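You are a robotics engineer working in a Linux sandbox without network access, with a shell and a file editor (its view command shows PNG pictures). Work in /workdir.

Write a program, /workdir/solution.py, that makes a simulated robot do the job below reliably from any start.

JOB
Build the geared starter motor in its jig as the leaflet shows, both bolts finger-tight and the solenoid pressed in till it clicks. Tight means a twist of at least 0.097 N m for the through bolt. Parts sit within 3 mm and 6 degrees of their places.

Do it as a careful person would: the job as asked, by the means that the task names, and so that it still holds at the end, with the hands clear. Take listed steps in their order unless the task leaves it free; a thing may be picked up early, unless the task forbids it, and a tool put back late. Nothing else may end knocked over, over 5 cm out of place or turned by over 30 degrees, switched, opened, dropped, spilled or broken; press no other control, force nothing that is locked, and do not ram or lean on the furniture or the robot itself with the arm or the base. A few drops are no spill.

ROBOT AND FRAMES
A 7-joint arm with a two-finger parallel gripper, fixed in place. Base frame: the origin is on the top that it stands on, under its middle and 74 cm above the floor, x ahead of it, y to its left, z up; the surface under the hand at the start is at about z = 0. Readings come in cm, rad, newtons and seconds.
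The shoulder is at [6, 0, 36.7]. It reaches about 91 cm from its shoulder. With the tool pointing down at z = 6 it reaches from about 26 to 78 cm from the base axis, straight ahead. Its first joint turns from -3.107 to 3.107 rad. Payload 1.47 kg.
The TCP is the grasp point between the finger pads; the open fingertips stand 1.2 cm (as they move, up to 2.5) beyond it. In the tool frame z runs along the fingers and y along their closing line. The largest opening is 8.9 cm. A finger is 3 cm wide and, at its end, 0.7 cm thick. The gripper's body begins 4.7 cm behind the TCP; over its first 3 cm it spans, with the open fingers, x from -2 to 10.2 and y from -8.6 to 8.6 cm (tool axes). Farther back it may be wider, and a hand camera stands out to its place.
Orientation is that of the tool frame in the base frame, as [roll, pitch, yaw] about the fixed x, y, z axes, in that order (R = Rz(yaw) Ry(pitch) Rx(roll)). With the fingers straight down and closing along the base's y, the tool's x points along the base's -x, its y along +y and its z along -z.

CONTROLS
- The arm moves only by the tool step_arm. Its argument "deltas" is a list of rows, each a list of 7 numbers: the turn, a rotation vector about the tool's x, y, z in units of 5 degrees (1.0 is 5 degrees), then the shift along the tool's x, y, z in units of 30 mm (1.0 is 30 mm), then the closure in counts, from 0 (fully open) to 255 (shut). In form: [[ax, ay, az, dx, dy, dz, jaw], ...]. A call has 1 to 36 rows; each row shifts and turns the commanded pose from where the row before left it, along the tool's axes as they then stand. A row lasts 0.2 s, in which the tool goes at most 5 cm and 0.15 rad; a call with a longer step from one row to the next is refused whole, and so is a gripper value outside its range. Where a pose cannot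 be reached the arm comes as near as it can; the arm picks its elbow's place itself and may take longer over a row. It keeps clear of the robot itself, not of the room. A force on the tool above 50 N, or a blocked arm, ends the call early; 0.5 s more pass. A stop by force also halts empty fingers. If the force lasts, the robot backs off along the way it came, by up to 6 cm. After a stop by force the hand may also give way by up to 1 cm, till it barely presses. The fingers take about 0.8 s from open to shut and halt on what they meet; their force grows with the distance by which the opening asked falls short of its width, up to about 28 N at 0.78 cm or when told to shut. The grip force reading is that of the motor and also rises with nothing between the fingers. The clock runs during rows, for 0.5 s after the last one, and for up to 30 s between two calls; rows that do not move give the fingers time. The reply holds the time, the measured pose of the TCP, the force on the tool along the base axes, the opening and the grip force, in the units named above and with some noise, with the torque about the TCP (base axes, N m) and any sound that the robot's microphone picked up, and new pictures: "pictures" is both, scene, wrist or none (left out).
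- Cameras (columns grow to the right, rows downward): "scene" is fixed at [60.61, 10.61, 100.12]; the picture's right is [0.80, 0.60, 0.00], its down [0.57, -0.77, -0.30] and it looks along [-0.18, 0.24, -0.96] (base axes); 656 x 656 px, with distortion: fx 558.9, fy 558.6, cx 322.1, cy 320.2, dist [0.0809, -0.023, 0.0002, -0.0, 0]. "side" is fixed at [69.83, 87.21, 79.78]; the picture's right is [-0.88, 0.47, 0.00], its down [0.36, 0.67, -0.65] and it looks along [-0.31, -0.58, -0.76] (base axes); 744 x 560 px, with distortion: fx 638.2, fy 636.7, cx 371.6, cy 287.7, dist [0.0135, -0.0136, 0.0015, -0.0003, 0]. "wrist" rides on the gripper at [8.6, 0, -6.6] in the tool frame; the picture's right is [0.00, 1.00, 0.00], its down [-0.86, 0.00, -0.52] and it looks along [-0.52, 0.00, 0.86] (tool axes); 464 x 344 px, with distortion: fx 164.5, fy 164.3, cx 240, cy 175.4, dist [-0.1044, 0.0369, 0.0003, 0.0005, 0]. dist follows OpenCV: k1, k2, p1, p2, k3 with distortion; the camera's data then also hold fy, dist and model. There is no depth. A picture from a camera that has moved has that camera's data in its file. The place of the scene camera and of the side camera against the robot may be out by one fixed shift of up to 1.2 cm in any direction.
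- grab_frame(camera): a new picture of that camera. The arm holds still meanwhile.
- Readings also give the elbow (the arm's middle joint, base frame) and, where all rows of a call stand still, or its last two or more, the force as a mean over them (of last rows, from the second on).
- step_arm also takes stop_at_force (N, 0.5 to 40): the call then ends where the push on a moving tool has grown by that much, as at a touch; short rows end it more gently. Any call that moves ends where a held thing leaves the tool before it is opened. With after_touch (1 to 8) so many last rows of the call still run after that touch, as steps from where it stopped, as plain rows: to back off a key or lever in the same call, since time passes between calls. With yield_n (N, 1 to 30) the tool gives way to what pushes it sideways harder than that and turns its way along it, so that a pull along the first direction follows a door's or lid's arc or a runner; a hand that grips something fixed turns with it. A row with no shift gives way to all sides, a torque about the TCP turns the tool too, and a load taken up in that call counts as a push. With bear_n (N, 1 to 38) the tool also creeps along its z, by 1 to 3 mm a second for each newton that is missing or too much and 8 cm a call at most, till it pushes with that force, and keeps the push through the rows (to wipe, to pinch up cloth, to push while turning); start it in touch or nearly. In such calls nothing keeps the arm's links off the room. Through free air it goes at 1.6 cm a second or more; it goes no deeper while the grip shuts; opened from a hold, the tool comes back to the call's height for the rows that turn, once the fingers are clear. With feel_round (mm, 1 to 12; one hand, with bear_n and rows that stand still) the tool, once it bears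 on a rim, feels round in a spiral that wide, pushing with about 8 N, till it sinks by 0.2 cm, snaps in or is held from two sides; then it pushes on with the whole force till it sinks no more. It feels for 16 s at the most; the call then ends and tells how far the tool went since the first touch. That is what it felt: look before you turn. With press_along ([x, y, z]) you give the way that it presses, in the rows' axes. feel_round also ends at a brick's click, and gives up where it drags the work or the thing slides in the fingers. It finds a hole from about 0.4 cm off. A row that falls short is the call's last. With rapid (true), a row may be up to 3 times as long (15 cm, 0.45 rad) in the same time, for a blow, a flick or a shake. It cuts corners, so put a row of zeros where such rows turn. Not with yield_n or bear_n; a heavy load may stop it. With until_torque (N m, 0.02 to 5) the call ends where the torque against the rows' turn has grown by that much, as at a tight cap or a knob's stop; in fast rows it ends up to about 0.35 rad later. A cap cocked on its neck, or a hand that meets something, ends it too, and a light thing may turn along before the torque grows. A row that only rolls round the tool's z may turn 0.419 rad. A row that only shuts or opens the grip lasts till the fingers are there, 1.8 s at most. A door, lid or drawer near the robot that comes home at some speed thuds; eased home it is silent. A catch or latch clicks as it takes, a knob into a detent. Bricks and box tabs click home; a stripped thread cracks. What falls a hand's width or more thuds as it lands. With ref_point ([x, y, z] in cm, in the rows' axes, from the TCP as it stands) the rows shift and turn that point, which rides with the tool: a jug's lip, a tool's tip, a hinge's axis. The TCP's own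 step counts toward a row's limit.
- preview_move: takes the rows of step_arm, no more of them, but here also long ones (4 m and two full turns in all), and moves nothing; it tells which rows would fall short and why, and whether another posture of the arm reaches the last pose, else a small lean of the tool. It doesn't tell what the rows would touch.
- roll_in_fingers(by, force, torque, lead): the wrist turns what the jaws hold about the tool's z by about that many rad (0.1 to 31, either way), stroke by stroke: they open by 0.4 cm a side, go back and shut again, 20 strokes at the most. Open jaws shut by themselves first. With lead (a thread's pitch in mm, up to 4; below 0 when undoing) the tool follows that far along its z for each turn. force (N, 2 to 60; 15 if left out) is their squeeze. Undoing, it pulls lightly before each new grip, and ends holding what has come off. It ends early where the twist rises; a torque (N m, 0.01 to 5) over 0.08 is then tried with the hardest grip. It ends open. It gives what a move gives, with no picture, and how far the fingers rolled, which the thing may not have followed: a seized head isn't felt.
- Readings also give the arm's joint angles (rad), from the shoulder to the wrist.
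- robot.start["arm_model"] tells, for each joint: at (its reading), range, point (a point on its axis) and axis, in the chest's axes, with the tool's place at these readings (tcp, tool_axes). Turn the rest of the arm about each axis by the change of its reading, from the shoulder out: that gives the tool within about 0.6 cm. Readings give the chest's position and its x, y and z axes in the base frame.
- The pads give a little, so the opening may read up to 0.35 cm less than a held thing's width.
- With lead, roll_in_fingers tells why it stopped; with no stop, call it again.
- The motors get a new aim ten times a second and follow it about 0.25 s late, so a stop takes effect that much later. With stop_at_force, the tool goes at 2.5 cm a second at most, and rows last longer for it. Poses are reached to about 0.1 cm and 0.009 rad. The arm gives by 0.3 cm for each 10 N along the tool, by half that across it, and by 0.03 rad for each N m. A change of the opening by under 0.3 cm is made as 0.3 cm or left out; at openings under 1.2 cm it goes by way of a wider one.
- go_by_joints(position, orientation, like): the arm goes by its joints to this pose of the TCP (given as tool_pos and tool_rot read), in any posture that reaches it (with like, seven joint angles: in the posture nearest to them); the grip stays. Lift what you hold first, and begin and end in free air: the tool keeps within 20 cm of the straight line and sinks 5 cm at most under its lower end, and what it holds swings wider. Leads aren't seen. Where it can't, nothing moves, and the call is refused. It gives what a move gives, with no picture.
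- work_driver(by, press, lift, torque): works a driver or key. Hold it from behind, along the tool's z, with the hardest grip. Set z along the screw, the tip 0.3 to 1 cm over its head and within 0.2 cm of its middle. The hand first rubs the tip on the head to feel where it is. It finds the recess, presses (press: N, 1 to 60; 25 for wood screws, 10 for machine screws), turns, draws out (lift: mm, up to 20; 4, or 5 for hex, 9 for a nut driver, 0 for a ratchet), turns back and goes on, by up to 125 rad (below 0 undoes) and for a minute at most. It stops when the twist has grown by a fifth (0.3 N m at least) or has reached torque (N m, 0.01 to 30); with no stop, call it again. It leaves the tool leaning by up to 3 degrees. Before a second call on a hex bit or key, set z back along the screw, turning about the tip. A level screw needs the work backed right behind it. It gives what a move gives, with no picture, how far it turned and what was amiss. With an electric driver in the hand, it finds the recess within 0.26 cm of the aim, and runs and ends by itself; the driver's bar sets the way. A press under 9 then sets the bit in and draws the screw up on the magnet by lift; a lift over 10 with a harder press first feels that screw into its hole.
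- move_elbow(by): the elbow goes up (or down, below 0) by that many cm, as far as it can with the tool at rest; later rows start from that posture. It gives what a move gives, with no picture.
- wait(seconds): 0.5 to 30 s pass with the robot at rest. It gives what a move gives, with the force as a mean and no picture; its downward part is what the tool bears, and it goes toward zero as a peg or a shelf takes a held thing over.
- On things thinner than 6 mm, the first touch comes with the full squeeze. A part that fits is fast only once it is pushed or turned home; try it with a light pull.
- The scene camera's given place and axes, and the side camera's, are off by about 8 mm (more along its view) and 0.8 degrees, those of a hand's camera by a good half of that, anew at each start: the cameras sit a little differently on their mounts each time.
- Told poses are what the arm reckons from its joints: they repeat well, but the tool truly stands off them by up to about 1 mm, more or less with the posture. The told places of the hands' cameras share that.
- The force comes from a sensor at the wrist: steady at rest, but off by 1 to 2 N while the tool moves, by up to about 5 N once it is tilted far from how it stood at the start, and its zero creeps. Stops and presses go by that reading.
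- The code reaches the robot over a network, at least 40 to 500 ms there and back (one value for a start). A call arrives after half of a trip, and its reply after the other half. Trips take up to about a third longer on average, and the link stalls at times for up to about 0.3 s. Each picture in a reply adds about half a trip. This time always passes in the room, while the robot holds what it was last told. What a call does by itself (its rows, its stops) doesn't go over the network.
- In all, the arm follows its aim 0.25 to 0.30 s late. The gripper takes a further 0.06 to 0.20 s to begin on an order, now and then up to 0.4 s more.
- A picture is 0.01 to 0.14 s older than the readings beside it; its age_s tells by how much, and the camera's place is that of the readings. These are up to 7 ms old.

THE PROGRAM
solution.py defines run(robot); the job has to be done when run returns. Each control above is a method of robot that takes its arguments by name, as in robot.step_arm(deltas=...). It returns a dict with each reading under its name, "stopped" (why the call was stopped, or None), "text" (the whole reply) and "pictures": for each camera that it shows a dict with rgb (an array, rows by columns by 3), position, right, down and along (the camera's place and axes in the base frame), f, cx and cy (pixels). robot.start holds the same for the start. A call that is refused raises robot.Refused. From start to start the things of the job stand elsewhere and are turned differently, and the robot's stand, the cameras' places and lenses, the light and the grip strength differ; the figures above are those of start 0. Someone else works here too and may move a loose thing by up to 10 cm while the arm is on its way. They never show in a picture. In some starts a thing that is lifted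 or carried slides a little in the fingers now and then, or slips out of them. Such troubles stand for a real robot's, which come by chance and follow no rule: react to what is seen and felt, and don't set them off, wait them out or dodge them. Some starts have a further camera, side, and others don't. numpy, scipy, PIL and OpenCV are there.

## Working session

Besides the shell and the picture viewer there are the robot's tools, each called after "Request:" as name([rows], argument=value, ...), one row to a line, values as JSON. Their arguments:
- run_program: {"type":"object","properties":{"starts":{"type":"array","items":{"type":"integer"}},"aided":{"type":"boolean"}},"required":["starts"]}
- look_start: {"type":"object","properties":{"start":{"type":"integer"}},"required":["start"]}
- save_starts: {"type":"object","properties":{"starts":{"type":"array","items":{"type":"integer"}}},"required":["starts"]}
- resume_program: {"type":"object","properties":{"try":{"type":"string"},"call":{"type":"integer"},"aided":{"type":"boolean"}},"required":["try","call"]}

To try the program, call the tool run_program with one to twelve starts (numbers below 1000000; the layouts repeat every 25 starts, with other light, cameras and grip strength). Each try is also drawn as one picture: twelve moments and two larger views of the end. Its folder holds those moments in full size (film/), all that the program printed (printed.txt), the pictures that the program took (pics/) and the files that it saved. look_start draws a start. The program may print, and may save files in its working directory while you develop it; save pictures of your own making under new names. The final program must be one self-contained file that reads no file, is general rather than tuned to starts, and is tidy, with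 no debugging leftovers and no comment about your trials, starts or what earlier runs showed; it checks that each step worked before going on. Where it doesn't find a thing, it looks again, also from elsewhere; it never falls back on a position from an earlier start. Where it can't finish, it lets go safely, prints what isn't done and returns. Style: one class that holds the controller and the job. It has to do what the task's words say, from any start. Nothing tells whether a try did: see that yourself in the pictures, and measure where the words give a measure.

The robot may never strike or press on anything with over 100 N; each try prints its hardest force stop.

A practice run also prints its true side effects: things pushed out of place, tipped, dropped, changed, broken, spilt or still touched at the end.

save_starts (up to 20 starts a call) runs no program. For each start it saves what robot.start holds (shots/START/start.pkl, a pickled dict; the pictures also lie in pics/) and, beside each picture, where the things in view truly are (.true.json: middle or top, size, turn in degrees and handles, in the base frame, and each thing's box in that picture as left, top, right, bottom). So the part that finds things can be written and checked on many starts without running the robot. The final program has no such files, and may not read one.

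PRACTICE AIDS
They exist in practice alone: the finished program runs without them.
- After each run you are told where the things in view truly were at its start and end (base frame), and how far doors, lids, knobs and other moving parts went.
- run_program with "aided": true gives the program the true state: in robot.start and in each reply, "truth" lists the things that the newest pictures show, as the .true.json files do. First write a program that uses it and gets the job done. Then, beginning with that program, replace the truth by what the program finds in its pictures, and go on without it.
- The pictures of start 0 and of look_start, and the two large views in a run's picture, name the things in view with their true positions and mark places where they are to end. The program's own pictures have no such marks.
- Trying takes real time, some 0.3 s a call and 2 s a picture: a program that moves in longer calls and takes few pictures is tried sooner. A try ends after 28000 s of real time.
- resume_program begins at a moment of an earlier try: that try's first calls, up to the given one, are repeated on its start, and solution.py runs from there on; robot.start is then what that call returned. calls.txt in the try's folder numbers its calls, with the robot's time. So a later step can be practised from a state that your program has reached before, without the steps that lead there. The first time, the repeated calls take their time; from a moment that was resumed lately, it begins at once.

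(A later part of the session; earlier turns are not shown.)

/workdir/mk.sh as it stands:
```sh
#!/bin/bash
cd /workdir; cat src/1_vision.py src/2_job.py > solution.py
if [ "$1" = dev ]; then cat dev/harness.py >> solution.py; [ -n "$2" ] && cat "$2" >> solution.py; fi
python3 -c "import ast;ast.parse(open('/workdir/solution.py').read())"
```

```bash
cd /workdir && sed -n 1450,1800p solution.py
```

```text
        """The pose made upright and put on the bench, where it is nearly so."""
        middle, axis = middle_of(Thing(part.model, pose)), pose[:3, 2]
        if tilt_of(pose) > lie_of(part, pose):
            pose, axis = turn_about(middle, np.pi * pose[:3, 0]) @ pose, -axis
        if tilt_of(pose) < 0.25 / np.ptp(part.model.points, axis=0).max():
            pose = turn_about(middle, swing(axis, UP)) @ pose
        points = apply(pose, part.model.points)
        gap = min(point[2] - self.floor_at(point) for point in points)
        return raised(pose, -gap) if abs(gap) < 0.22 else pose

    # ---- picking up

    def seat_of(self, part):
        """Where the part belongs, in the jig's frame."""
        number = int(part.name[-1]) - 1 if part.name[-1].isdigit() else 0
        x = y = 0.0
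        if part.model is PLANET:
            outward = heading(self.outward)
            x, y, _ = PINS[np.argsort(-PINS @ outward)[number]]
        elif part.model is BOLT:
            x = BOLT_SPAN * (1 - 2 * number)
        elif part.model is SOLENOID:
            y = SOCKET_Y
        return shift(x, y, part.seat)

    def plan_place(self, part, grip, in_hand, things):
        """The part's seat in the jig's frame, turned so that the hand has the most room."""
        seat, hand, count = self.seat_of(part), hand_model(max(grip.width, 1.2) + 0.8), part.folds or 24
        for short in np.arange(0, 0.1 + part.fallen.slides * (not grip.usual), 0.5):
            best = Fit(None, -np.inf)
            for angle in np.arange(count) * 2 * np.pi / count:
                tool = self.jig @ seat @ turn(z=angle) @ inverse(in_hand)
                if reachable(raised(tool, short)) and reachable(raised(tool, part.lead + 2)):
                    room = room_for(hand, raised(tool, short + 0.25), things, 1.0)
                    score = room + 2 * min(room, 0.3) - 0.15 * roll_cost(tool)
                    if room > (0.1 if grip.usual else 0.5) and score > best.score:
                        best = Fit(seat @ turn(z=angle), score)
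            if best.pose is not None:
                return Goal(best.pose, short)
        return None

    def free_spots(self, things, near):
        """Places on the bench with much room round them, handy for the arm and near a pose."""
        def merit(spot):
            room = clearance(spot + np.outer((0.5, 6.0), UP), things, 11.0)
            handy = 0.5 * min(12 - abs(radius_of(spot) - 47), 0)
            return room + handy - apart(shift(*spot), near) / 20

        grid = [(x, y, 0) for x in range(-32, 41, 4) for y in range(-18, 7, 4)]
        return sorted(apply(self.jig, grid) * (1, 1, 0), key=merit, reverse=True)[:8]

    @staticmethod
    def plan_rest(part, grip, in_hand, things, spots, tilt):
        """Where to put a part on the bench so that it comes to rest with the given tilt."""
        def miss(lean):
            return abs(lie_of(part, pointing_down((0, 0, 0), 0, lean) @ in_hand) - tilt)

        hand, slack = hand_model(grip.width), 0.3 if tilt else part.fallen.rights
        leans = wrap(np.arctan2(in_hand[0, 2], -in_hand[2, 2]) + np.arange(128) * np.pi / 64)
        for off, lean in sorted((miss(lean) + abs(lean) / 50, lean) for lean in leans[abs(leans) < 1.15]):
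            tool, short = pointing_down((0, 0, 0), 0, lean), 1.5 * (off > 0.9)
            height = -apply(tool @ in_hand, part.model.points)[:, 2].min()
            if off > slack or room_over_bench(hand, raised(tool, height + short)) < 0.1:
                continue
            for spot, yaw in itertools.product(spots, (1.4, -1.4, 0.7, -0.7, 0.0)):
                tool = pointing_down(spot + height * UP, azimuth(spot) + yaw, lean)
                if (reachable(tool) and reachable(raised(tool, 12))
                        and room_for(hand, raised(tool, short + 1), things, 1.5) > 1
                        and clearance(apply(tool @ in_hand, part.model.points), things) > 1.5):
                    return Goal(tool @ in_hand, short)
        return None

    def plan_grasp(self, part, seen):
        """The best grip on a loose part, and whether it takes the part straight into the jig.
        If none does, it is one for standing the part on the bench, or else for laying it there."""
        things = self.things(seen)
        spots, yaw_now = self.free_spots(things, seen.pose), polar(self.tool)[3]

        def room_along(way, hand, tool):
            room = np.inf
            for distance in (0, 1.5, 3, 6, 9):
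                pose = shift(*distance * way) @ tool
                room = min(room, room_for(hand, pose, things, 1.5) if reachable(raised(pose, 4)) else 0)
                if room < 0.1:
                    break
            return room

        @lru_cache(None)
        def merit(number):
            grip = grips[number]
            tool, closed = seen.pose @ grip.tool, hand_model(grip.width + 0.3)
            room = room_over_bench(hand_model(grip.width), tool)
            near = things if grip.usual else things + [Thing(*seen[:2])]
            if room < 0.1 or not reachable(tool) or room_round([Thing(closed, tool)], near, 0.1) < 0.03:
                return -np.inf
            rooms = ((room_along(way, hand_model(grip.opening), tool), way) for way in ways_out(tool))
            on_way, way = next((option for option in rooms if option[0] >= 0.1), (-np.inf, UP))
            grips[number], room = grip._replace(way=way), min(room, on_way)
            eye = apply(tool, CAMERA)
            sight = apply(seen.pose, grip.pivot * UP) - eye
            hidden = cast(things, eye, unit(sight[None]), 0.7)[0][0] < np.linalg.norm(sight) - 1.5
            return (room + 4 * min(room, 0.5) - grip.cost - roll_cost(tool) - 0.8 * hidden
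                    - 0.1 * abs(polar(tool)[3] - yaw_now)
                    - sum(apart(tool, old) < 2 and np.linalg.norm(spin_of(inverse(old) @ tool)) < 0.4
                          for old in self.tried_grasps))

        def best_grip(serves):
            best, most = None, -np.inf
            for number in np.argsort([grip.cost for grip in grips]):
                if 3.5 - grips[number].cost > most and merit(number) > most and serves(grips[number]):
                    best, most = grips[number], merit(number)
            return best

        def goes_in(grip):
            return ((grip.usual or not part.fallen.rights and grip.tool[2, 2] < -0.4)
                    and self.plan_place(part, grip, inverse(grip.tool), things))

        def rests(tilt):
            return lambda grip: self.plan_rest(part, grip, inverse(grip.tool), things, spots, tilt)

        grips = list(usual_grips(part)) if tilt_of(seen.pose) < 0.6 else []
        chosen = best_grip(goes_in)
        if chosen is None:
            grips += other_grips(part, seen.pose)
            chosen = best_grip(goes_in)
        if chosen is not None:
            return chosen, True
        chosen = part.fallen.rights and best_grip(rests(0.0)) or best_grip(rests(part.fallen.tilt))
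        if chosen is None:
            raise Trouble(f'the hand cannot get at the {part.name}')
        return chosen, False

    def choose(self, part):
        """The likeliest of the loose parts of that kind that the hand can take, and its plan."""
        options = [seen for seen in self.loose if seen.model is part.model]
        options.sort(key=lambda seen: apart(seen.pose, self.tool) / 10 * (seen.score > 1) - 4 * seen.score)
        for seen in options:
            with suppress(Trouble):
                return seen, *self.plan_grasp(part, seen)
        for seen in options:
            self.doubt(seen)
        raise Trouble(f'no {part.name} is seen where the hand gets at it')

    def doubt(self, seen):
        """Has a part looked for anew, beginning where it seemed to be."""
        self.forget(seen)
        self.hints.append(Thing(*seen[:2]))

    def hover(self, seen, grip):
        grasp, top = seen.pose @ grip.tool, points_of([seen[:2]])[:, 2].max()
        low = apply(grasp, fingertip(grip.width) * UP)[2]
        self.jaw = jaw_for(grip.opening)
        self.travel(shift(*(max(top + 2, TRAVEL_HEIGHT) - low) * grip.way) @ grasp)

    def pick(self, part):
        """Takes up a part. Returns whether it is held so that it can go into the jig."""
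        if abs(self.reply['joint angles'][2]) > 1.3:
            self.unwind()
        seen, grip, goes_in = self.choose(part)
        for _ in range(6):
            self.hover(seen, grip)
            above, before = self.look(), seen.pose
            self.confirm(above, part, seen)
            self.review(above, before)
            if self.missing(TALLEST) > 0:
                raise Trouble(f'the {TALLEST.name} is no longer where it stood')
            seen, grip, goes_in = self.choose(part)
            if apart(seen.pose, before) < 1.5:
                break
        self.hover(seen, grip)
        try:
            self.take(part, seen, grip, above)
        except Trouble:
            self.tried_grasps.append(seen.pose @ grip.tool)
            self.doubt(seen)
            raise
        upward, in_jig = grip.usual and grip.way[2] > 0.8, apart(seen.pose, self.jig) < 7
        way = seen.pose[:3, 2] if upward else grip.way
        lift = max(3.2 if upward and part.model is not BOLT else 6.0, (part.lead + 1) * in_jig)
        if self.threaded(part, seen.pose):
            lift = 1.8 if part.model is BOLT else 0.3
        path = [shift(*up * way) @ self.aim for up in (0.2, 0.6, 1.2, lift) if up <= lift]
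        if not (self.follow(path, 2.5, stop_at_force=15) if in_jig else self.follow(path, 8.0)):
            raise Trouble(f'the {part.name} did not come up')
        return goes_in

    def threaded(self, part, pose):
        """Whether a part is a bolt that is through the end cover, or the cover with one through it."""
        if part.model is COVER:
            return apart(pose, self.jig) < 3 and any(bolt.name in self.built for bolt in BOLTS)
        return through_cover(part, self.jig @ self.seat_of(part), pose)

    def take(self, part, seen, grip, above):
        """Goes down round a part, closes on it and finds how it sits in the fingers."""
        grasp = seen.pose @ grip.tool
        if not self.follow([grasp], 2.5, stop_at_force=5):
            if self.tool[2, 3] > grasp[2, 3] + 0.2:
                raise Trouble(f'the fingers met something beside the {part.name}')
            self.follow([raised(self.aim, 0.15)], 2.0)
        near, thing, others = self.look(), Thing(*seen[:2]), self.things(seen)
        keyed = bool(period_of(part)) or not grip.usual
        in_view = share_in_view(near, thing, others) > 0.25
        sigmas = [0.2, 0.2, 0.06, 0, 0, 0.1 * keyed]
        if in_view and self.stands_free(seen) and fit_pose([near], thing, others, sigmas).score < 0.4:
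            raise Trouble(f'the {part.name} is not between the fingers')
        fit = fit_pose([above, near][:1 + in_view], thing, others, sigmas)
        self.grip(-1)
        view = self.look()
        if abs(self.opening - grip.width) > min(0.35, grip.width / 3):
            raise Trouble(f'the fingers did not close on the {part.name}')
        self.forget(seen)
        pose = self.tool @ squared(part, grip, inverse(self.tool) @ (fit if fit.score > 0.3 else seen).pose)
        fit = fit_pose([view], Thing(part.model, pose), others, [0.1, 0.1, 0.01, 0.01, 0.01, 0.008])
        self.held, self.hold, self.taken_from = part, grip, seen.pose
        self.in_hand = inverse(self.tool) @ (fit.pose if in_view and fit.score > 0.4 else pose)

    def holding(self):
        return self.held is not None and self.opening > self.hold.width - 0.45

    def check_grip(self):
        if not self.holding():
            raise Trouble(f'the {self.held.name} has slipped')

    def see_held(self, view):
        """Finds how the part sits in the fingers now."""
        self.check_grip()
        part, others, usual = self.held, self.things('held'), self.hold.usual
        if part.model is BOLT:
            return self.see_bolt_tip(view)
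        keyed, thing = usual and bool(period_of(part)), Thing(part.model, self.tool @ self.in_hand)
        pinch = self.tool @ shift(*apply(self.in_hand, self.hold.pivot * UP))
        sigmas = [0.1, 0.1, 0.01, 0.01, 0.01, 0.01 * keyed] if usual else [0.1, 0.1, 0.05, 0.01, 0.02, 0]
        fit = fit_pose([view], thing, others, sigmas, frame=pinch)
        slides = [pinch @ shift(x, 0, z) @ turn(y=angle) @ inverse(pinch)
                  for x in np.arange(-0.72, 0.73, 0.08) for z in np.arange(-0.4, 0.9, 0.08)
                  for angle in np.arange(-0.3, 0.31, 0.03)]
        slid = fit_pose([view], thing._replace(pose=edge_scan(view, thing, others, slides)), others,
                        [0.3, 0.1, 0.3, 0.01, 0.1, 0.1 * keyed], frame=pinch)
        before, after = (project(view, apply(pose, thing.model.points)) for pose in (fit.pose, slid.pose))
        if slid.score > fit.score + 0.1 and np.linalg.norm(after - before, axis=1).max() > 2:
            fit = slid
        if fit.score >= 0.4:
            self.in_hand = inverse(self.tool) @ fit.pose
        elif usual:
            raise Trouble(f'the {part.name} is not seen in the fingers')

    def see_bolt_tip(self, view):
        """A held bolt can only tilt straight towards the camera or away from it, which shows
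        in nothing but where its colour ends."""
        pose, eye = self.tool @ self.in_hand, view.pose[:3, 3]
        head, tip = apply(pose, 12.1 * UP), pose[:3, 3]
        across = np.cross(unit(tip - head), unit(eye - tip)) @ self.tool[:3, 1]
        if abs(across) < 0.2:
            return
        axis, angles = np.sign(across) * self.tool[:3, 1], np.arange(-0.35, 0.35, 0.002)
        tips = head + Rotation.from_rotvec(np.outer(angles, axis)).apply(tip - head)
        end = np.argmax(sample(view.maps[GOLD], project(view, tips)[None])[0] < 0.3)
        angle = angles[end] - 0.008
        if end and abs(angle) > 0.019:
            self.in_hand = inverse(self.tool) @ turn_about(head, angle * axis) @ pose

    # ---- putting in

    def line_up(self, part, seat):
        """Looks from over the seat. Gives the seat shifted into line with the pin or hole that
        the part meets first."""
        view = self.look()
        self.see_held(view)
        if self.hold.usual or share_in_view(view, Thing(JIG, self.jig), self.things('jig')) > 0.5:
            self.see_jig(view)
        entry = seat[:3, 3]
        if part.model is PLANET:
            entry = apply(self.see_carrier(view), entry)
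        elif part.model is BOLT:
            cover = self.see_built(view, PARTS['end cover'])
            if cover.score < 0.55:
                self.strike_off(PARTS['end cover'])
                raise Trouble('the end cover has moved')
            entry = apply(cover.pose @ inverse(self.built['end cover']), entry + part.lead * UP)
        return self.jig @ shift(*(entry - seat[:3, 3])[:2]) @ seat

    def tool_for(self, pose, up=0.0):
        """The tool's pose that has the held part so far over a pose."""
        return raised(pose, up) @ inverse(self.in_hand)

    def lower(self, entry, home, lead, stops, enough, slack=0.0):
        """Lowers the held part till it bears, and takes the aim anew at each of the stops. Where
        the part is held up before it is low enough, it looks whether it has slid and tries a
        little to each side. Returns whether it is down."""
        def gap():
            return (self.tool @ self.in_hand)[2, 3] - home[2, 3]

        way = [(entry, lead + 0.4), (entry, lead - 0.55), (home, lead - 0.8), (home, stops[0])]
        probes, lowest, aside, centre = [], np.inf, np.zeros(3), np.zeros(3)
        while True:
            self.follow([shift(*aside) @ self.tool_for(pose, up) for pose, up in way if up < gap()],
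                        1.1, stop_at_force=8)
            self.free_moves = 0
            for up in stops[1:]:
                if not self.reply['stopped']:
                    self.follow([shift(*aside) @ self.tool_for(home, up)], 1.1, stop_at_force=8)
            if gap() >= enough and len(probes) % 6 == 0 and self.held.model is not BOLT:
                with suppress(Trouble):
                    self.see_held(self.look())
            self.check_grip()
            if gap() < lowest - 0.35:
                probes, lowest, centre = PROBES[:4 if gap() < enough + slack else None], gap(), aside
            if gap() < enough or not probes:
                return gap() < enough + slack
            aside = centre + probes.pop(0)
            start = self.tool_for(entry if gap() > lead - 0.55 else home, gap() + 0.3)
            self.follow([raised(self.aim, 0.3), shift(*aside) @ start], 2.0, stop_at_force=20)

    def set_on_thread(self, home):
        """Lets the chamfer lead the held bolt's tip on to the thread, as it may jump if dropped
        there. Where the tip is pushed aside, it is set in anew a little further that way."""
        for _ in range(4):
            if self.follow([self.tool_for(home, -0.08)], 0.3, stop_at_force=15):
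                return
            home = shift(*0.05 * unit((self.tool @ self.in_hand - home)[:2, 3])) @ home
            self.follow([self.tool_for(home, BOLT_STOPS[-1])], 1.1, stop_at_force=15)

    def let_go(self):
        """Opens the fingers a little and draws them up off the part."""
        thing = Thing(self.held.model, self.tool @ self.in_hand)
        self.grip(max(self.opening, 1.2) + 0.8)
        if not self.hold.usual:
            self.still(8)
        self.held = None
        self.hint_at(*thing)
        low = apply(self.tool, fingertip(self.opening) * UP)[2] - 1.5 * abs(self.tool[2, 0])
        self.rise(max(points_of([thing])[:, 2].max() - low, 0) + 2.0)

    def bring_over_seat(self, part):
        """Returns where the held part is to go, and that pose in line with its way in."""
        seat, pose = self.seat_of(part), self.tool @ self.in_hand
        if self.threaded(part, pose):
            yaw = yaw_of(inverse(self.jig) @ pose)
            seat = seat @ turn(z=yaw - wrap(yaw, period_of(part)) if part.folds else yaw)
            self.follow([self.tool_for(self.jig @ seat, pose[2, 3] - part.seat)], 0.5, stop_at_force=12)
            return Goal(seat, 0.0), self.jig @ seat
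        for _ in range(4):
            goal = self.plan_place(part, self.hold, self.in_hand, self.things('held'))
            if goal is None:
                raise Trouble(f'the {part.name} cannot be put in as it is held')
            self.travel(self.tool_for(self.jig @ goal.pose, part.lead + 2.0))
            entry = self.line_up(part, goal.pose)
            over = self.tool_for(entry, part.lead + 0.6)
            if apart(over, self.tool) < 0.6 and np.linalg.norm(spin_of(inverse(over) @ self.tool)) < 0.06:
                break
        self.follow([over], 4.0)
```

```bash
cd /workdir && sed -n 1800,2050p solution.py
```

```text
        self.follow([over], 4.0)
        return goal, entry

    def place(self, part):
        goal, entry = self.bring_over_seat(part)
        if part.model is BOLT:
            # Once it is well into the cover it is let go in any case, as it would lift the cover.
            stops, enough = np.maximum(BOLT_STOPS, goal.short), part.lead - 2.0
        else:
            stops, enough = [goal.short or -0.5], goal.short + 0.15
        # A part that has slid along the camera's line of sight seems higher than it is.
        slack = 0.4 if part.lead > 0.9 else 0.15
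        if not self.lower(entry, self.jig @ goal.pose, part.lead, stops, enough, slack):
            raise Trouble(f'the {part.name} does not go into its seat')
        if part.model is BOLT and not goal.short and not self.reply['stopped']:
            self.set_on_thread(self.jig @ goal.pose)
        self.let_go()
        self.built[part.name] = goal.pose
        self.check_seated(part, self.look() if self.hold.usual else None)
        self.hint_at(part.model)

    def check_seated(self, part, view=None):
        """Strikes a part off those in the jig unless it is seen in its seat."""
        seat = self.built[part.name]
        if view is None:
            view = self.look_at(apply(self.jig @ seat, height_of(part.model) * UP), 0.0, 5.0) or self.look()
        with suppress(Trouble):
            self.see_jig(view)
        fit = self.see_built(view, part)
        if (fit.score < 0.45 or not in_seat(part, seat, fit.pose)
                or part.model is BOLT and not self.stands_straight(part)):
            self.strike_off(part)
            raise Trouble(f'the {part.name} does not sit in its place')

    def strike_off(self, part):
        self.hints.append(Thing(part.model, self.jig @ self.built.pop(part.name)))

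    def stands_straight(self, bolt):
        """Whether a bolt's shank is seen to run into its thread, from two sides."""
        for side in (0.9, -0.9):
            seat = self.jig @ self.built[bolt.name]
            x, y = (seat - self.jig)[:2, 3]
            yaw = wrap(np.arctan2(y, x) + side - azimuth(seat[:3, 3]))
            view = self.look_at(apply(seat, height_of(BOLT) * UP), np.clip(yaw, -2.2, 2.2), 5.0)
            if view is not None and self.shank_in_view(view, bolt) < 0.6:
                return False
        return True

    def shank_in_view(self, view, bolt):
        """How much of a seated bolt's lower shank has its colour, or is hidden."""
        with suppress(Trouble):
            self.see_jig(view)
        eye = view.pose[:3, 3]
        shank = apply(self.jig @ self.built[bolt.name], np.outer(np.arange(0.8, 3.0, 0.2), UP))
        cover = cast(self.things(bolt.name), eye, unit(shank - eye), 0.2)[0]
        hidden = cover < np.linalg.norm(shank - eye, axis=1)
        return np.mean(hidden | (sample(view.maps[GOLD], project(view, shank)[None])[0] > 0.3))

    def set_down(self, part):
        """Puts the held part on a free spot, upright if it can."""
        with suppress(Trouble):
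            self.see_held(self.look())
        self.check_grip()
        things = self.things('held')
        spots, goal = self.free_spots(things, self.tool), None
        for tilt in (0.0, part.fallen.tilt):
            goal = goal or self.plan_rest(part, self.hold, self.in_hand, things, spots, tilt)
        if goal is None:
            raise Trouble(f'there is no room for the {part.name}')
        self.travel(self.tool_for(goal.pose, 7.0))
        if self.follow([self.tool_for(goal.pose, goal.short + 0.6)], 2.5, stop_at_force=5):
            self.follow([self.tool_for(goal.pose, goal.short or -0.4)], 0.5, stop_at_force=3)
        self.check_grip()
        self.let_go()

    def put_back(self, part):
        self.travel(self.tool_for(self.taken_from, 7.0))
        if not self.lower(self.taken_from, self.taken_from, 6.0, [-0.5], 0.8):
            raise Trouble(f'the {part.name} does not go back')
        self.let_go()

    def recover(self):
        """Gets the hand empty and up after a step that did not work."""
        part, ways = self.held, [self.put_back, self.set_down]
        if self.holding() and self.threaded(part, self.tool @ self.in_hand):
            self.let_go()
        for put_away in ways[::-1] if part and part.fallen.rights else ways:
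            if self.holding():
                self.follow([raised(self.aim, 1.0)], 2.0)
                with suppress(Trouble):
                    put_away(part)
        if self.holding():
            self.follow([raised(self.aim, -self.tool[2, 3])], 2.5, stop_at_force=4)
            self.let_go()
        elif self.held:
            self.hint_at(part.model, self.taken_from, self.jig @ self.seat_of(part))
            self.held, self.knocked = None, apart(self.tool, self.jig) < 15
        if self.jaw == 255:
            self.grip(self.opening + 1.0)
        with suppress(Trouble):
            self.rise(max(1.0, 20 - self.tool[2, 3]))

    def advance(self, part):
        """Takes the next step towards having the part in the jig. Returns False if one is lost."""
        for wanted in (part, TALLEST):
            if self.missing(wanted) > 0:
                return self.search(wanted)
        last = PARTS[list(self.built)[-1]] if self.built else None
        knocked, self.knocked = self.knocked, False
        if knocked and last and not any(last.model is shape for shape in (SHAFT, PLANET, BOLT)):
            self.check_seated(last)
        if self.pick(part):
            self.place(part)
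        else:
            self.set_down(part)
        return True

    def put_in(self, parts):
        """Works on the first of the parts that is not in the jig, till all are."""
        steps = Counter()
        while todo := [part for part in parts if part.name not in self.built]:
            part = todo[0]
            if steps[part.name] > 14:
                raise Trouble(f'the {part.name} could not be put in')
            steps[part.name] += 1
            try:
                if not self.advance(part):
                    steps[part.name] += 7
            except (Trouble, self.robot.Refused) as trouble:
                print(f'Trying again, as {trouble}.')
                self.recover()

    def persist(self, step, *arguments):
        """Takes a step, up to five times where it does not work."""
        for _ in range(4):
            try:
                return step(*arguments)
            except (Trouble, self.robot.Refused) as trouble:
                print(f'Trying again, as {trouble}.')
                self.recover()
        return step(*arguments)

    # ---- fastening

    def reach_for(self, part, opening, height, yaws):
        """Brings the open fingers, pointing straight down, to a height on a part in the jig."""
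        def over(pose, up):
            tools = [pointing_down(apply(pose, (height + up) * UP), yaw_of(pose) + yaw)
                     @ shift(z=-fingertip(opening)) for yaw in yaws]
            return min(tools, key=lambda tool: abs(polar(tool)[3]))

        self.jaw = jaw_for(opening)
        self.travel(over(self.jig @ self.built[part.name], 2.8))
        view = self.look()
        self.see_jig(view)
        fit = self.see_built(view, part)
        if fit.score < 0.35:
            self.strike_off(part)
            raise Trouble(f'the {part.name} is not seen in its place')
        x, y, z = self.built[part.name][:3, 3]
        if fit.pose[2, 3] > z + 0.3:
            z = fit.pose[2, 3]
            self.built[part.name] = shift(x, y, min(z, part.seat))
        pose = self.jig @ shift(x, y, z) @ turn(z=yaw_of(fit.pose))
        self.travel(over(pose, 2.0))
        if not self.follow([over(pose, 0.0)], 2.5, stop_at_force=6):
            raise Trouble(f'the fingers met something at the {part.name}')

    def screw(self, bolt, angle):
        """Turns a bolt in by an angle at the most. Returns the twist that stopped it, or 0."""
        self.reach_for(bolt, bolt.width + 1.2, bolt.tips + 0.1, HEXAGON)
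        turned, why = 0.0, None
        while turned < angle - 0.2 and not why:
            reply = self.note(self.robot.roll_in_fingers(
                by=min(angle - turned, 17.0), force=40 if angle < 7 else 15, torque=TIGHT_TORQUE,
                lead=PITCH_MM))
            turned, why = turned + max(reply['fingers rolled'], 0.5), reply['stopped']
        self.jaw = jaw_for(bolt.width + 1.2)
        self.rise(3.0)
        self.built[bolt.name] = raised(self.built[bolt.name], -ADVANCE * min(turned, self.turn_left(bolt)))
        if 'nothing' in (why or ''):
            self.check_seated(bolt)
        about = re.search(r'about ([\d.]+) N m', why or '')
        return float(about[1]) if about else TIGHT_TORQUE * ('torque asked for' in (why or ''))

    def turn_left(self, bolt):
        return (self.built[bolt.name][2, 3] - bolt.seat + THREAD_LENGTH) / ADVANCE

    def tighten(self, bolt, tries):
        """Returns whether the bolt took the twist with its head down on the cover."""
        return any(self.screw(bolt, max(self.turn_left(bolt), 4.0) + 2.5) >= LEAST_TORQUE
                   and self.turn_left(bolt) < 6 for _ in range(tries))

    def tighten_bolts(self):
        """Runs both bolts down before either is tight, as one alone would cock the cover, and
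        goes over them a second time, as each shifts the load on the other."""
        self.put_in(MOTOR)
        self.check_seated(PARTS['end cover'])
        self.screw(BOLTS[1], self.turn_left(BOLTS[1]) - 4.0)
        for bolt in BOLTS:
            if not self.tighten(bolt, 5):
                self.strike_off(bolt)
                raise Trouble(f'{bolt.name} does not get tight')
        for bolt in BOLTS:
            self.tighten(bolt, 2)

    def press_home(self, part):
        """Presses on the solenoid with the fingertips, harder and harder, till it clicks."""
        self.put_in([part])
        if self.clicked:
            return
        self.reach_for(part, 1.3, height_of(part.model) + 0.4, SQUARE[1::2])
        start = self.aim
        self.follow([raised(start, -1.8)], 1.0, stop_at_force=5)
        for _ in range(14):
            if self.clicked or np.linalg.norm(self.reply['wrist_force']) > 43:
                break
            # The arm bends outward under the load, which each step takes back.
            back = (start - self.tool)[:2, 3] + GIVE * np.array(self.reply['wrist_force'][:2])
            self.follow([shift(*np.clip(0.8 * back, -0.15, 0.15), -0.18) @ self.aim], 1.5)
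        self.rise(start[2, 3] + 3.0 - self.aim[2, 3])
        if not self.clicked:
            raise Trouble(f'the {part.name} did not click')
        self.check_seated(part, self.look())

    def build(self):
        self.find_jig()
        self.persist(self.calibrate_hand_camera)
        self.put_in(MOTOR)
        self.persist(self.tighten_bolts)
        self.tight, self.clicked = True, False
        self.persist(self.press_home, PARTS['solenoid'])
        self.park()

    def work(self):
        """Does the job, or as much of it as can be done."""
        try:
            self.build()
            print('The starter motor is built.')
        except (Trouble, self.robot.Refused) as trouble:
            with suppress(Trouble, self.robot.Refused):
                self.recover()
                self.rise(10.0)
            left = [f'the {name} is not in its place' for name in PARTS if name not in self.built]
            left += ['the bolts are not tight'] * (not self.tight)
            left += ['the solenoid is not pressed in'] * (not (self.tight and self.clicked))
            print(f'Stopped, as {trouble}. Not done: {"; ".join(left)}.')


def run(robot):
    StarterBuilder(robot).work()
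```

```bash
cd /workdir && ./mk.sh && python -m py_compile solution.py && cp solution.py dev/solution_046.py && md5sum solution.py && ls runs | tail -3 && grep -nE "open\(|pickle|truth|imwrite|\.save" solution.py
```

```text
957550e9f4ae3290e628f5682c8f9466  solution.py
043_start4
044_start4
045_start73
```

Request:
run_program(starts=[86,87,88,89,90,91,92,93,94,95,96,97])

```text
start 86: the program ran to its end; ended at 979 s after 301 calls; force stops 0; side effects: none; picture: runs/046_start86/film.png
truly, at the start (base frame, cm): drive shaft middle [49.9, 20.4, 3.5], turned -122.0 degrees; planet gear middle [62.1, -19.3, 0.5], turned 99.0 degrees; planet gear middle [44.9, -17.1, 0.5], turned -37.0 degrees; planet gear middle [70.9, -37.6, 0.5], turned -63.0 degrees; ring gear middle [69.4, -13.7, 1.2], turned 26.0 degrees; gear shield middle [61.2, -32.1, 0.7], turned -158.0 degrees; armature middle [30.9, 4.0, 7.6], turned 135.0 degrees; field casing middle [58.5, 7.4, 4.1], turned -175.0 degrees; brush plate middle [77.1, -29.1, 0.7], turned 154.0 degrees; end cover middle [73.1, -2.5, 1.6], turned -143.0 degrees; through bolt middle [30.9, 17.5, 6.3], turned 135.0 degrees; through bolt middle [26.4, 12.9, 6.3], turned 135.0 degrees; solenoid middle [41.9, 15.1, 7.9], turned 135.0 degrees; leaflet middle [26.6, -24.1, 13.3], turned 134.0 degrees
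truly, at the end (base frame, cm): drive shaft middle [46.7, -4.3, 4.5], turned -104.0 degrees; planet gear middle [48.1, -4.6, 7.5], turned 85.0 degrees; planet gear middle [45.8, -5.3, 7.5], turned -36.0 degrees; planet gear middle [46.3, -3.0, 7.5], turned 72.0 degrees; ring gear middle [46.8, -4.3, 7.2], turned 26.0 degrees; gear shield middle [46.8, -4.3, 8.8], turned -142.0 degrees; armature middle [46.8, -4.3, 11.9], turned 135.0 degrees; field casing middle [46.8, -4.3, 10.1], turned 170.0 degrees; brush plate middle [46.8, -4.3, 14.8], turned 135.0 degrees; end cover middle [46.7, -4.3, 16.1], turned -46.0 degrees; through bolt middle [49.5, -7.1, 11.3], turned 34.0 degrees; through bolt middle [43.8, -1.4, 11.3], turned -11.0 degrees; solenoid middle [50.6, -0.3, 8.5], turned 135.0 degrees; leaflet middle [26.6, -24.1, 13.3], turned 134.0 degrees
The starter motor is built.

start 87: the program ran to its end; ended at 307 s after 136 calls; force stops 0; side effects: none; picture: runs/046_start87/film.png
truly, at the start (base frame, cm): drive shaft middle [15.9, -33.5, 3.5], turned 161.0 degrees; planet gear middle [38.6, -44.5, 0.5], turned 138.0 degrees; planet gear middle [20.7, -18.1, 0.5], turned 22.0 degrees; planet gear middle [19.2, -42.0, 0.5], turned 176.0 degrees; ring gear middle [26.9, -51.1, 1.2], turned -61.0 degrees; gear shield middle [40.8, -32.2, 0.7], turned 7.0 degrees; armature middle [19.7, -14.0, 7.6], turned 90.0 degrees; field casing middle [17.8, -52.9, 4.1], turned -96.0 degrees; brush plate middle [45.9, -46.3, 0.7], turned -174.0 degrees; end cover middle [33.2, -69.9, 1.6], turned -171.0 degrees; through bolt middle [29.2, -4.5, 6.3], turned 90.0 degrees; through bolt middle [22.8, -4.5, 6.3], turned 90.0 degrees; solenoid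 middle [35.3, -14.0, 7.9], turned 90.0 degrees
truly, at the end (base frame, cm): drive shaft middle [25.0, -31.0, 4.5], turned -149.0 degrees; planet gear middle [25.7, -29.8, 7.5], turned 94.0 degrees; planet gear middle [16.6, -17.6, 0.8], turned 170.0 degrees; planet gear middle [25.7, -32.2, 7.5], turned -153.0 degrees; ring gear middle [26.9, -51.1, 1.2], turned -61.0 degrees; gear shield middle [40.8, -32.2, 0.7], turned 7.0 degrees; armature middle [19.7, -14.0, 7.6], turned 90.0 degrees; field casing middle [17.8, -52.9, 4.1], turned -96.0 degrees; brush plate middle [45.9, -46.3, 0.7], turned -174.0 degrees; end cover middle [33.2, -69.9, 1.6], turned -171.0 degrees; through bolt middle [29.2, -4.5, 6.3], turned 90.0 degrees; through bolt middle [22.8, -4.5, 6.3], turned 90.0 degrees; solenoid middle [35.3, -14.0, 7.9], turned 90.0 degrees; leaflet middle [-0.8, -39.3, 13.3], turned 97.0 degrees
Trying again, as the arm was stopped on its way.
Trying again, as no planet gear 3 is seen where the hand gets at it.
Trying again, as no planet gear 3 is seen where the hand gets at it.
Trying again, as no planet gear 3 is seen where the hand gets at it.
Trying again, as no planet gear 3 is seen where the hand gets at it.
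Trying again, as no planet gear 3 is seen where the hand gets at it.
Trying again, as no planet gear 3 is seen where the hand gets at it.
Trying again, as no planet gear 3 is seen where the hand gets at it.
Stopped, as the planet gear 3 could not be put in. Not done: the planet gear 3 is not in its place; the ring gear is not in its place; the gear shield is not in its place; the armature is not in its place; the field casing is not in its place; the brush plate is not in its place; the end cover is not in its place; the through bolt 1 is not in its place; the through bolt 2 is not in its place; the solenoid is not in its place; the bolts are not tight; the solenoid is not pressed in.

start 88: the program ran to its end; ended at 942 s after 316 calls; force stops 0; side effects: none; picture: runs/046_start88/film.png
truly, at the start (base frame, cm): drive shaft middle [58.8, 34.1, 3.5], turned 175.0 degrees; planet gear middle [47.5, 36.8, 0.5], turned 37.0 degrees; planet gear middle [80.1, 27.1, 0.5], turned -172.0 degrees; planet gear middle [57.6, 42.9, 0.5], turned -80.0 degrees; ring gear middle [82.2, 9.3, 1.2], turned -87.0 degrees; gear shield middle [49.1, 43.4, 0.7], turned 7.0 degrees; armature middle [29.0, 19.7, 7.6], turned -180.0 degrees; field casing middle [68.2, 17.9, 4.1], turned 137.0 degrees; brush plate middle [67.4, 36.4, 0.7], turned -143.0 degrees; end cover middle [79.0, 39.4, 1.6], turned -92.0 degrees; through bolt middle [19.5, 29.2, 6.3], turned -180.0 degrees; through bolt middle [19.5, 22.8, 6.3], turned -180.0 degrees; solenoid middle [29.0, 35.3, 7.9], turned -180.0 degrees; leaflet middle [39.6, -2.2, 13.3], turned -169.0 degrees
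truly, at the end (base frame, cm): drive shaft middle [46.0, 25.0, 4.5], turned 179.0 degrees; planet gear middle [47.2, 25.7, 7.5], turned -24.0 degrees; planet gear middle [46.1, 23.7, 7.5], turned 99.0 degrees; planet gear middle [44.9, 25.7, 7.5], turned -141.0 degrees; ring gear middle [46.1, 25.1, 7.2], turned -57.0 degrees; gear shield middle [46.1, 25.1, 8.8], turned -7.0 degrees; armature middle [46.0, 25.0, 11.9], turned 165.0 degrees; field casing middle [46.1, 25.0, 10.1], turned 152.0 degrees; brush plate middle [46.0, 25.1, 14.8], turned 180.0 degrees; end cover middle [46.0, 25.0, 16.1], turned -1.0 degrees; through bolt middle [50.0, 25.0, 11.3], turned 82.0 degrees; through bolt middle [42.0, 25.0, 11.3], turned 95.0 degrees; solenoid middle [46.0, 30.6, 8.5], turned 180.0 degrees; leaflet middle [39.6, -2.2, 13.3], turned -169.0 degrees
The starter motor is built.

start 89: the simulator could not run this start; take another

start 90: the program ran to its end; ended at 281 s after 114 calls; force stops 0; side effects: none; picture: runs/046_start90/film.png
truly, at the start (base frame, cm): drive shaft middle [34.0, 24.2, 3.5], turned -18.0 degrees; planet gear middle [54.8, 0.5, 0.5], turned 0.0 degrees; planet gear middle [49.9, -23.7, 0.5], turned -75.0 degrees; planet gear middle [80.9, -26.0, 0.5], turned 18.0 degrees; ring gear middle [64.4, -2.2, 1.2], turned -83.0 degrees; gear shield middle [52.4, 10.1, 0.7], turned 149.0 degrees; armature middle [27.4, 0.5, 7.6], turned 135.0 degrees; field casing middle [59.0, -19.2, 4.1], turned -79.0 degrees; brush plate middle [68.8, -29.5, 0.7], turned 39.0 degrees; end cover middle [71.0, -17.7, 1.6], turned -43.0 degrees; through bolt middle [27.4, 13.9, 6.3], turned 135.0 degrees; through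 bolt middle [22.8, 9.4, 6.3], turned 135.0 degrees; solenoid middle [38.4, 11.5, 7.9], turned 135.0 degrees
truly, at the end (base frame, cm): drive shaft middle [34.0, 24.2, 3.5], turned -18.0 degrees; planet gear middle [54.8, 0.5, 0.5], turned 0.0 degrees; planet gear middle [49.9, -23.7, 0.5], turned -75.0 degrees; planet gear middle [80.9, -26.0, 0.5], turned 18.0 degrees; ring gear middle [64.4, -2.2, 1.2], turned -83.0 degrees; gear shield middle [52.4, 10.1, 0.7], turned 149.0 degrees; armature middle [27.4, 0.5, 7.6], turned 135.0 degrees; field casing middle [59.0, -19.2, 4.1], turned -79.0 degrees; brush plate middle [68.8, -29.5, 0.7], turned 39.0 degrees; end cover middle [71.0, -17.7, 1.6], turned -43.0 degrees; through bolt middle [27.4, 13.9, 6.3], turned 135.0 degrees; through bolt middle [22.8, 9.4, 6.3], turned 135.0 degrees; solenoid middle [38.4, 11.5, 7.9], turned 135.0 degrees; leaflet middle [27.0, -31.3, 13.3], turned 150.0 degrees
Trying again, as the hand camera does not see the jig.
Trying again, as the hand camera does not see the jig.
Trying again, as the hand camera does not see the jig.
Trying again, as the hand camera does not see the jig.
Stopped, as the hand camera does not see the jig. Not done: the drive shaft is not in its place; the planet gear 1 is not in its place; the planet gear 2 is not in its place; the planet gear 3 is not in its place; the ring gear is not in its place; the gear shield is not in its place; the armature is not in its place; the field casing is not in its place; the brush plate is not in its place; the end cover is not in its place; the through bolt 1 is not in its place; the through bolt 2 is not in its place; the solenoid is not in its place; the bolts are not tight; the solenoid is not pressed in.

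start 91: the program ran to its end; ended at 344 s after 110 calls; force stops 0; side effects: none; picture: runs/046_start91/film.png
truly, at the start (base frame, cm): drive shaft middle [37.9, 15.8, 3.5], turned -153.0 degrees; planet gear middle [34.8, 37.4, 0.5], turned 23.0 degrees; planet gear middle [71.6, 8.8, 0.5], turned 113.0 degrees; planet gear middle [59.5, 44.8, 0.5], turned -8.0 degrees; ring gear middle [50.0, 43.2, 1.2], turned -132.0 degrees; gear shield middle [65.8, 45.9, 0.7], turned -94.0 degrees; armature middle [29.0, 19.7, 7.6], turned -180.0 degrees; field casing middle [60.3, 20.4, 4.1], turned 42.0 degrees; brush plate middle [57.2, 30.1, 0.7], turned 2.0 degrees; end cover middle [77.9, 34.1, 1.6], turned -52.0 degrees; through bolt middle [19.5, 29.2, 6.3], turned -180.0 degrees; through bolt middle [19.5, 22.8, 6.3], turned -180.0 degrees; solenoid middle [29.0, 35.3, 7.9], turned -180.0 degrees
truly, at the end (base frame, cm): drive shaft middle [16.5, 12.6, 1.7], turned -144.0 degrees; planet gear middle [34.8, 37.4, 0.5], turned 23.0 degrees; planet gear middle [71.6, 8.8, 0.5], turned 113.0 degrees; planet gear middle [59.5, 44.8, 0.5], turned -8.0 degrees; ring gear middle [50.0, 43.2, 1.2], turned -132.0 degrees; gear shield middle [65.8, 45.9, 0.7], turned -94.0 degrees; armature middle [29.0, 19.7, 7.6], turned -180.0 degrees; field casing middle [60.3, 20.4, 4.1], turned 42.0 degrees; brush plate middle [57.2, 30.1, 0.7], turned 2.0 degrees; end cover middle [77.9, 34.1, 1.6], turned -52.0 degrees; through bolt middle [19.5, 29.2, 6.3], turned -180.0 degrees; through bolt middle [19.5, 22.8, 6.3], turned -180.0 degrees; solenoid middle [29.0, 35.3, 7.9], turned -180.0 degrees; leaflet middle [39.6, -2.5, 13.3], turned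 -174.0 degrees
Trying again, as the arm was stopped on its way.
Trying again, as no drive shaft is seen where the hand gets at it.
Trying again, as no drive shaft is seen where the hand gets at it.
Trying again, as no drive shaft is seen where the hand gets at it.
Trying again, as no drive shaft is seen where the hand gets at it.
Trying again, as no drive shaft is seen where the hand gets at it.
Trying again, as no drive shaft is seen where the hand gets at it.
Trying again, as no drive shaft is seen where the hand gets at it.
Stopped, as the drive shaft could not be put in. Not done: the drive shaft is not in its place; the planet gear 1 is not in its place; the planet gear 2 is not in its place; the planet gear 3 is not in its place; the ring gear is not in its place; the gear shield is not in its place; the armature is not in its place; the field casing is not in its place; the brush plate is not in its place; the end cover is not in its place; the through bolt 1 is not in its place; the through bolt 2 is not in its place; the solenoid is not in its place; the bolts are not tight; the solenoid is not pressed in.

start 92: the program ran to its end; ended at 1100 s after 335 calls; force stops 0; side effects: none; picture: runs/046_start92/film.png
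truly, at the start (base frame, cm): drive shaft middle [45.7, -26.3, 3.5], turned 128.0 degrees; planet gear middle [22.1, -39.6, 0.5], turned -95.0 degrees; planet gear middle [28.2, -40.7, 0.5], turned 65.0 degrees; planet gear middle [43.5, -62.4, 0.5], turned 149.0 degrees; ring gear middle [44.9, -34.7, 1.2], turned 167.0 degrees; gear shield middle [21.8, -64.0, 0.7], turned 112.0 degrees; armature middle [19.7, -14.0, 7.6], turned 90.0 degrees; field casing middle [31.3, -63.2, 4.1], turned 135.0 degrees; brush plate middle [23.6, -50.0, 0.7], turned 111.0 degrees; end cover middle [38.7, -45.9, 1.6], turned 4.0 degrees; through bolt middle [29.2, -4.5, 6.3], turned 90.0 degrees; through bolt middle [22.8, -4.5, 6.3], turned 90.0 degrees; solenoid middle [35.3, -14.0, 7.9], turned 90.0 degrees
truly, at the end (base frame, cm): drive shaft middle [25.0, -31.0, 4.5], turned -151.0 degrees; planet gear middle [25.7, -29.9, 7.5], turned 38.0 degrees; planet gear middle [25.7, -32.2, 7.5], turned 92.0 degrees; planet gear middle [23.7, -31.0, 7.5], turned -167.0 degrees; ring gear middle [25.0, -31.1, 7.2], turned 122.0 degrees; gear shield middle [25.0, -31.1, 8.8], turned 97.0 degrees; armature middle [25.0, -31.0, 11.9], turned 75.0 degrees; field casing middle [25.0, -31.1, 10.1], turned 149.0 degrees; brush plate middle [25.0, -31.1, 14.8], turned 90.0 degrees; end cover middle [25.0, -31.0, 16.1], turned 90.0 degrees; through bolt middle [25.0, -35.0, 11.3], turned -16.0 degrees; through bolt middle [25.0, -27.0, 11.3], turned 22.0 degrees; solenoid middle [30.6, -31.0, 8.5], turned 89.0 degrees; leaflet middle [-1.2, -34.7, 13.3], turned 75.0 degrees
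Trying again, as the brush plate did not come up.
Trying again, as the brush plate did not come up.
The starter motor is built.

start 93: the program ran to its end; ended at 1092 s after 331 calls; force stops 0; side effects: none; picture: runs/046_start93/film.png
truly, at the start (base frame, cm): drive shaft middle [46.6, 10.0, 3.5], turned -60.0 degrees; planet gear middle [50.8, -21.5, 0.5], turned -142.0 degrees; planet gear middle [36.6, -1.6, 0.5], turned 9.0 degrees; planet gear middle [62.4, 10.7, 0.5], turned -148.0 degrees; ring gear middle [65.1, -0.2, 1.2], turned -144.0 degrees; gear shield middle [75.1, -6.1, 0.7], turned -82.0 degrees; armature middle [30.9, 4.0, 7.6], turned 135.0 degrees; field casing middle [62.2, -25.5, 4.1], turned -134.0 degrees; brush plate middle [75.3, -20.1, 0.7], turned -170.0 degrees; end cover middle [56.1, -14.4, 1.6], turned -148.0 degrees; through bolt middle [30.9, 17.5, 6.3], turned 135.0 degrees; through bolt middle [26.4, 12.9, 6.3], turned 135.0 degrees; solenoid middle [41.9, 15.1, 7.9], turned 135.0 degrees; leaflet middle [35.0, -25.9, 13.3], turned 139.0 degrees
truly, at the end (base frame, cm): drive shaft middle [46.7, -4.3, 4.5], turned 17.0 degrees; planet gear middle [45.8, -5.2, 7.5], turned -142.0 degrees; planet gear middle [46.3, -3.0, 7.5], turned -5.0 degrees; planet gear middle [48.1, -4.6, 7.5], turned -177.0 degrees; ring gear middle [46.7, -4.2, 7.2], turned -144.0 degrees; gear shield middle [46.7, -4.2, 8.8], turned -82.0 degrees; armature middle [46.7, -4.2, 11.9], turned 121.0 degrees; field casing middle [46.8, -4.2, 10.1], turned -120.0 degrees; brush plate middle [46.8, -4.2, 14.8], turned 134.0 degrees; end cover middle [46.6, -4.3, 16.1], turned -45.0 degrees; through bolt middle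 [49.5, -7.1, 11.3], turned 31.0 degrees; through bolt middle [43.8, -1.4, 11.3], turned -8.0 degrees; solenoid middle [50.6, -0.3, 8.5], turned 134.0 degrees; leaflet middle [35.0, -25.9, 13.3], turned 139.0 degrees
The starter motor is built.

start 94: the program ran to its end; ended at 921 s after 299 calls; force stops 0; side effects: none; picture: runs/046_start94/film.png
truly, at the start (base frame, cm): drive shaft middle [24.2, 19.5, 3.5], turned 152.0 degrees; planet gear middle [52.3, 8.4, 0.5], turned -114.0 degrees; planet gear middle [57.4, 4.4, 0.5], turned 142.0 degrees; planet gear middle [49.1, -17.0, 0.5], turned 121.0 degrees; ring gear middle [73.2, -10.9, 1.2], turned 25.0 degrees; gear shield middle [56.3, -26.4, 0.7], turned -61.0 degrees; armature middle [30.9, 4.0, 7.6], turned 135.0 degrees; field casing middle [60.2, -8.3, 4.1], turned -19.0 degrees; brush plate middle [80.7, -18.7, 0.7], turned -161.0 degrees; end cover middle [70.9, -25.2, 1.6], turned -131.0 degrees; through bolt middle [30.9, 17.5, 6.3], turned 135.0 degrees; through bolt middle [26.4, 12.9, 6.3], turned 135.0 degrees; solenoid middle [41.9, 15.1, 7.9], turned 135.0 degrees; leaflet middle [32.2, -29.5, 13.3], turned 136.0 degrees
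truly, at the end (base frame, cm): drive shaft middle [46.7, -4.2, 4.5], turned 15.0 degrees; planet gear middle [45.7, -5.2, 7.5], turned 67.0 degrees; planet gear middle [46.4, -2.9, 7.5], turned -142.0 degrees; planet gear middle [48.0, -4.6, 7.5], turned 152.0 degrees; ring gear middle [46.7, -4.3, 7.2], turned 132.0 degrees; gear shield middle [46.7, -4.3, 8.8], turned -29.0 degrees; armature middle [46.6, -4.3, 11.9], turned 120.0 degrees; field casing middle [46.7, -4.3, 10.1], turned -18.0 degrees; brush plate middle [46.7, -4.3, 14.8], turned -135.0 degrees; end cover middle [46.6, -4.2, 16.1], turned -46.0 degrees; through bolt middle [49.5, -7.1, 11.3], turned 29.0 degrees; through bolt middle [43.8, -1.4, 11.3], turned -8.0 degrees; solenoid middle [50.6, -0.3, 8.5], turned 135.0 degrees; leaflet middle [32.2, -29.5, 13.3], turned 136.0 degrees
The starter motor is built.

start 95: the program ran to its end; ended at 1116 s after 321 calls; force stops 0; side effects: none; picture: runs/046_start95/film.png
truly, at the start (base frame, cm): drive shaft middle [41.4, -18.2, 3.5], turned -38.0 degrees; planet gear middle [34.4, -9.1, 0.5], turned 155.0 degrees; planet gear middle [74.4, -16.7, 0.5], turned -92.0 degrees; planet gear middle [73.6, -7.2, 0.5], turned -87.0 degrees; ring gear middle [60.2, -20.1, 1.2], turned 3.0 degrees; gear shield middle [68.4, -13.8, 0.7], turned 16.0 degrees; armature middle [30.9, -3.0, 7.6], turned 135.0 degrees; field casing middle [72.2, -37.3, 4.1], turned -26.0 degrees; brush plate middle [59.4, 4.6, 0.7], turned -45.0 degrees; end cover middle [78.5, -26.4, 1.6], turned 156.0 degrees; through bolt middle [30.9, 10.4, 6.3], turned 135.0 degrees; through bolt middle [26.4, 5.9, 6.3], turned 135.0 degrees; solenoid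 middle [41.9, 8.0, 7.9], turned 135.0 degrees; leaflet middle [28.2, -29.0, 13.3], turned 136.0 degrees
truly, at the end (base frame, cm): ring gear middle [46.8, -11.4, 7.2], turned 32.0 degrees; gear shield middle [46.7, -11.4, 8.8], turned 16.0 degrees; armature middle [46.7, -11.4, 11.9], turned 120.0 degrees; field casing middle [46.8, -11.4, 10.1], turned 65.0 degrees; brush plate middle [46.7, -11.4, 14.8], turned -135.0 degrees; end cover middle [46.7, -11.3, 16.1], turned 135.0 degrees; through bolt middle [49.5, -14.2, 11.3], turned 35.0 degrees; through bolt middle [43.8, -8.5, 11.3], turned 51.0 degrees; solenoid middle [50.6, -7.4, 8.5], turned 135.0 degrees; leaflet middle [28.2, -29.0, 13.3], turned 136.0 degrees
Trying again, as the field casing is not between the fingers.
The starter motor is built.

start 96: the program ran to its end; ended at 1067 s after 335 calls; force stops 0; side effects: none; picture: runs/046_start96/film.png
truly, at the start (base frame, cm): drive shaft middle [31.0, 46.7, 3.5], turned 90.0 degrees; planet gear middle [34.9, 28.3, 0.5], turned -140.0 degrees; planet gear middle [41.0, 47.1, 0.5], turned -148.0 degrees; planet gear middle [52.8, 37.6, 0.5], turned -154.0 degrees; ring gear middle [60.6, 33.9, 1.2], turned -149.0 degrees; gear shield middle [75.6, 5.0, 0.7], turned 147.0 degrees; armature middle [29.0, 19.7, 7.6], turned -180.0 degrees; field casing middle [59.1, 18.6, 4.1], turned -33.0 degrees; brush plate middle [40.0, 39.3, 0.7], turned 158.0 degrees; end cover middle [79.8, 27.1, 1.6], turned 155.0 degrees; through bolt middle [19.5, 29.2, 6.3], turned -180.0 degrees; through bolt middle [19.5, 22.8, 6.3], turned -180.0 degrees; solenoid middle [29.0, 35.3, 7.9], turned -180.0 degrees
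truly, at the end (base frame, cm): drive shaft middle [46.0, 25.0, 4.5], turned -179.0 degrees; planet gear middle [44.8, 25.8, 7.5], turned -155.0 degrees; planet gear middle [47.2, 25.8, 7.5], turned 175.0 degrees; planet gear middle [46.1, 23.7, 7.5], turned 26.0 degrees; ring gear middle [46.1, 25.1, 7.2], turned -163.0 degrees; gear shield middle [46.1, 25.1, 8.8], turned -107.0 degrees; armature middle [46.1, 25.0, 11.9], turned 165.0 degrees; field casing middle [46.1, 25.1, 10.1], turned -18.0 degrees; brush plate middle [46.0, 25.1, 14.8], turned 180.0 degrees; end cover middle [46.0, 25.0, 16.1], turned 180.0 degrees; through bolt middle [50.0, 25.0, 11.3], turned 75.0 degrees; through bolt middle [42.0, 25.0, 11.3], turned 95.0 degrees; solenoid middle [46.0, 30.6, 8.5], turned -180.0 degrees; leaflet middle [47.1, 1.7, 13.3], turned 178.0 degrees
The starter motor is built.

start 97: the program ran to its end; ended at 28 s after 25 calls; force stops 0; side effects: none; picture: runs/046_start97/film.png
truly, at the start (base frame, cm): drive shaft middle [40.2, 2.5, 3.5], turned 179.0 degrees; planet gear middle [71.5, -7.7, 0.5], turned -36.0 degrees; planet gear middle [61.4, -20.8, 0.5], turned 65.0 degrees; planet gear middle [51.6, -15.1, 0.5], turned 82.0 degrees; ring gear middle [61.4, 8.9, 1.2], turned -44.0 degrees; gear shield middle [78.0, -6.4, 0.7], turned -54.0 degrees; armature middle [30.9, 4.0, 7.6], turned 135.0 degrees; field casing middle [61.1, -34.7, 4.1], turned -136.0 degrees; brush plate middle [72.5, -16.7, 0.7], turned -173.0 degrees; end cover middle [71.7, -30.1, 1.6], turned 128.0 degrees; through bolt middle [30.9, 17.5, 6.3], turned 135.0 degrees; through bolt middle [26.4, 12.9, 6.3], turned 135.0 degrees; solenoid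 middle [41.9, 15.1, 7.9], turned 135.0 degrees; leaflet middle [32.9, -22.0, 13.3], turned 139.0 degrees
truly, at the end (base frame, cm): drive shaft middle [40.2, 2.5, 3.5], turned 179.0 degrees; planet gear middle [71.5, -7.7, 0.5], turned -36.0 degrees; planet gear middle [61.4, -20.8, 0.5], turned 65.0 degrees; planet gear middle [51.6, -15.1, 0.5], turned 82.0 degrees; ring gear middle [61.4, 8.9, 1.2], turned -44.0 degrees; gear shield middle [78.0, -6.4, 0.7], turned -54.0 degrees; armature middle [30.9, 4.0, 7.6], turned 135.0 degrees; field casing middle [61.1, -34.7, 4.1], turned -136.0 degrees; brush plate middle [72.5, -16.7, 0.7], turned -173.0 degrees; end cover middle [71.7, -30.1, 1.6], turned 128.0 degrees; through bolt middle [30.9, 17.5, 6.3], turned 135.0 degrees; through bolt middle [26.4, 12.9, 6.3], turned 135.0 degrees; solenoid middle [41.9, 15.1, 7.9], turned 135.0 degrees; leaflet middle [36.2, -18.4, 13.3], turned 138.0 degrees
Trying again, as the arm was stopped on its way.
Trying again, as the arm was stopped on its way.
Trying again, as the arm was stopped on its way.
Trying again, as the arm was stopped on its way.
Stopped, as the arm was stopped on its way. Not done: the drive shaft is not in its place; the planet gear 1 is not in its place; the planet gear 2 is not in its place; the planet gear 3 is not in its place; the ring gear is not in its place; the gear shield is not in its place; the armature is not in its place; the field casing is not in its place; the brush plate is not in its place; the end cover is not in its place; the through bolt 1 is not in its place; the through bolt 2 is not in its place; the solenoid is not in its place; the bolts are not tight; the solenoid is not pressed in.
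```

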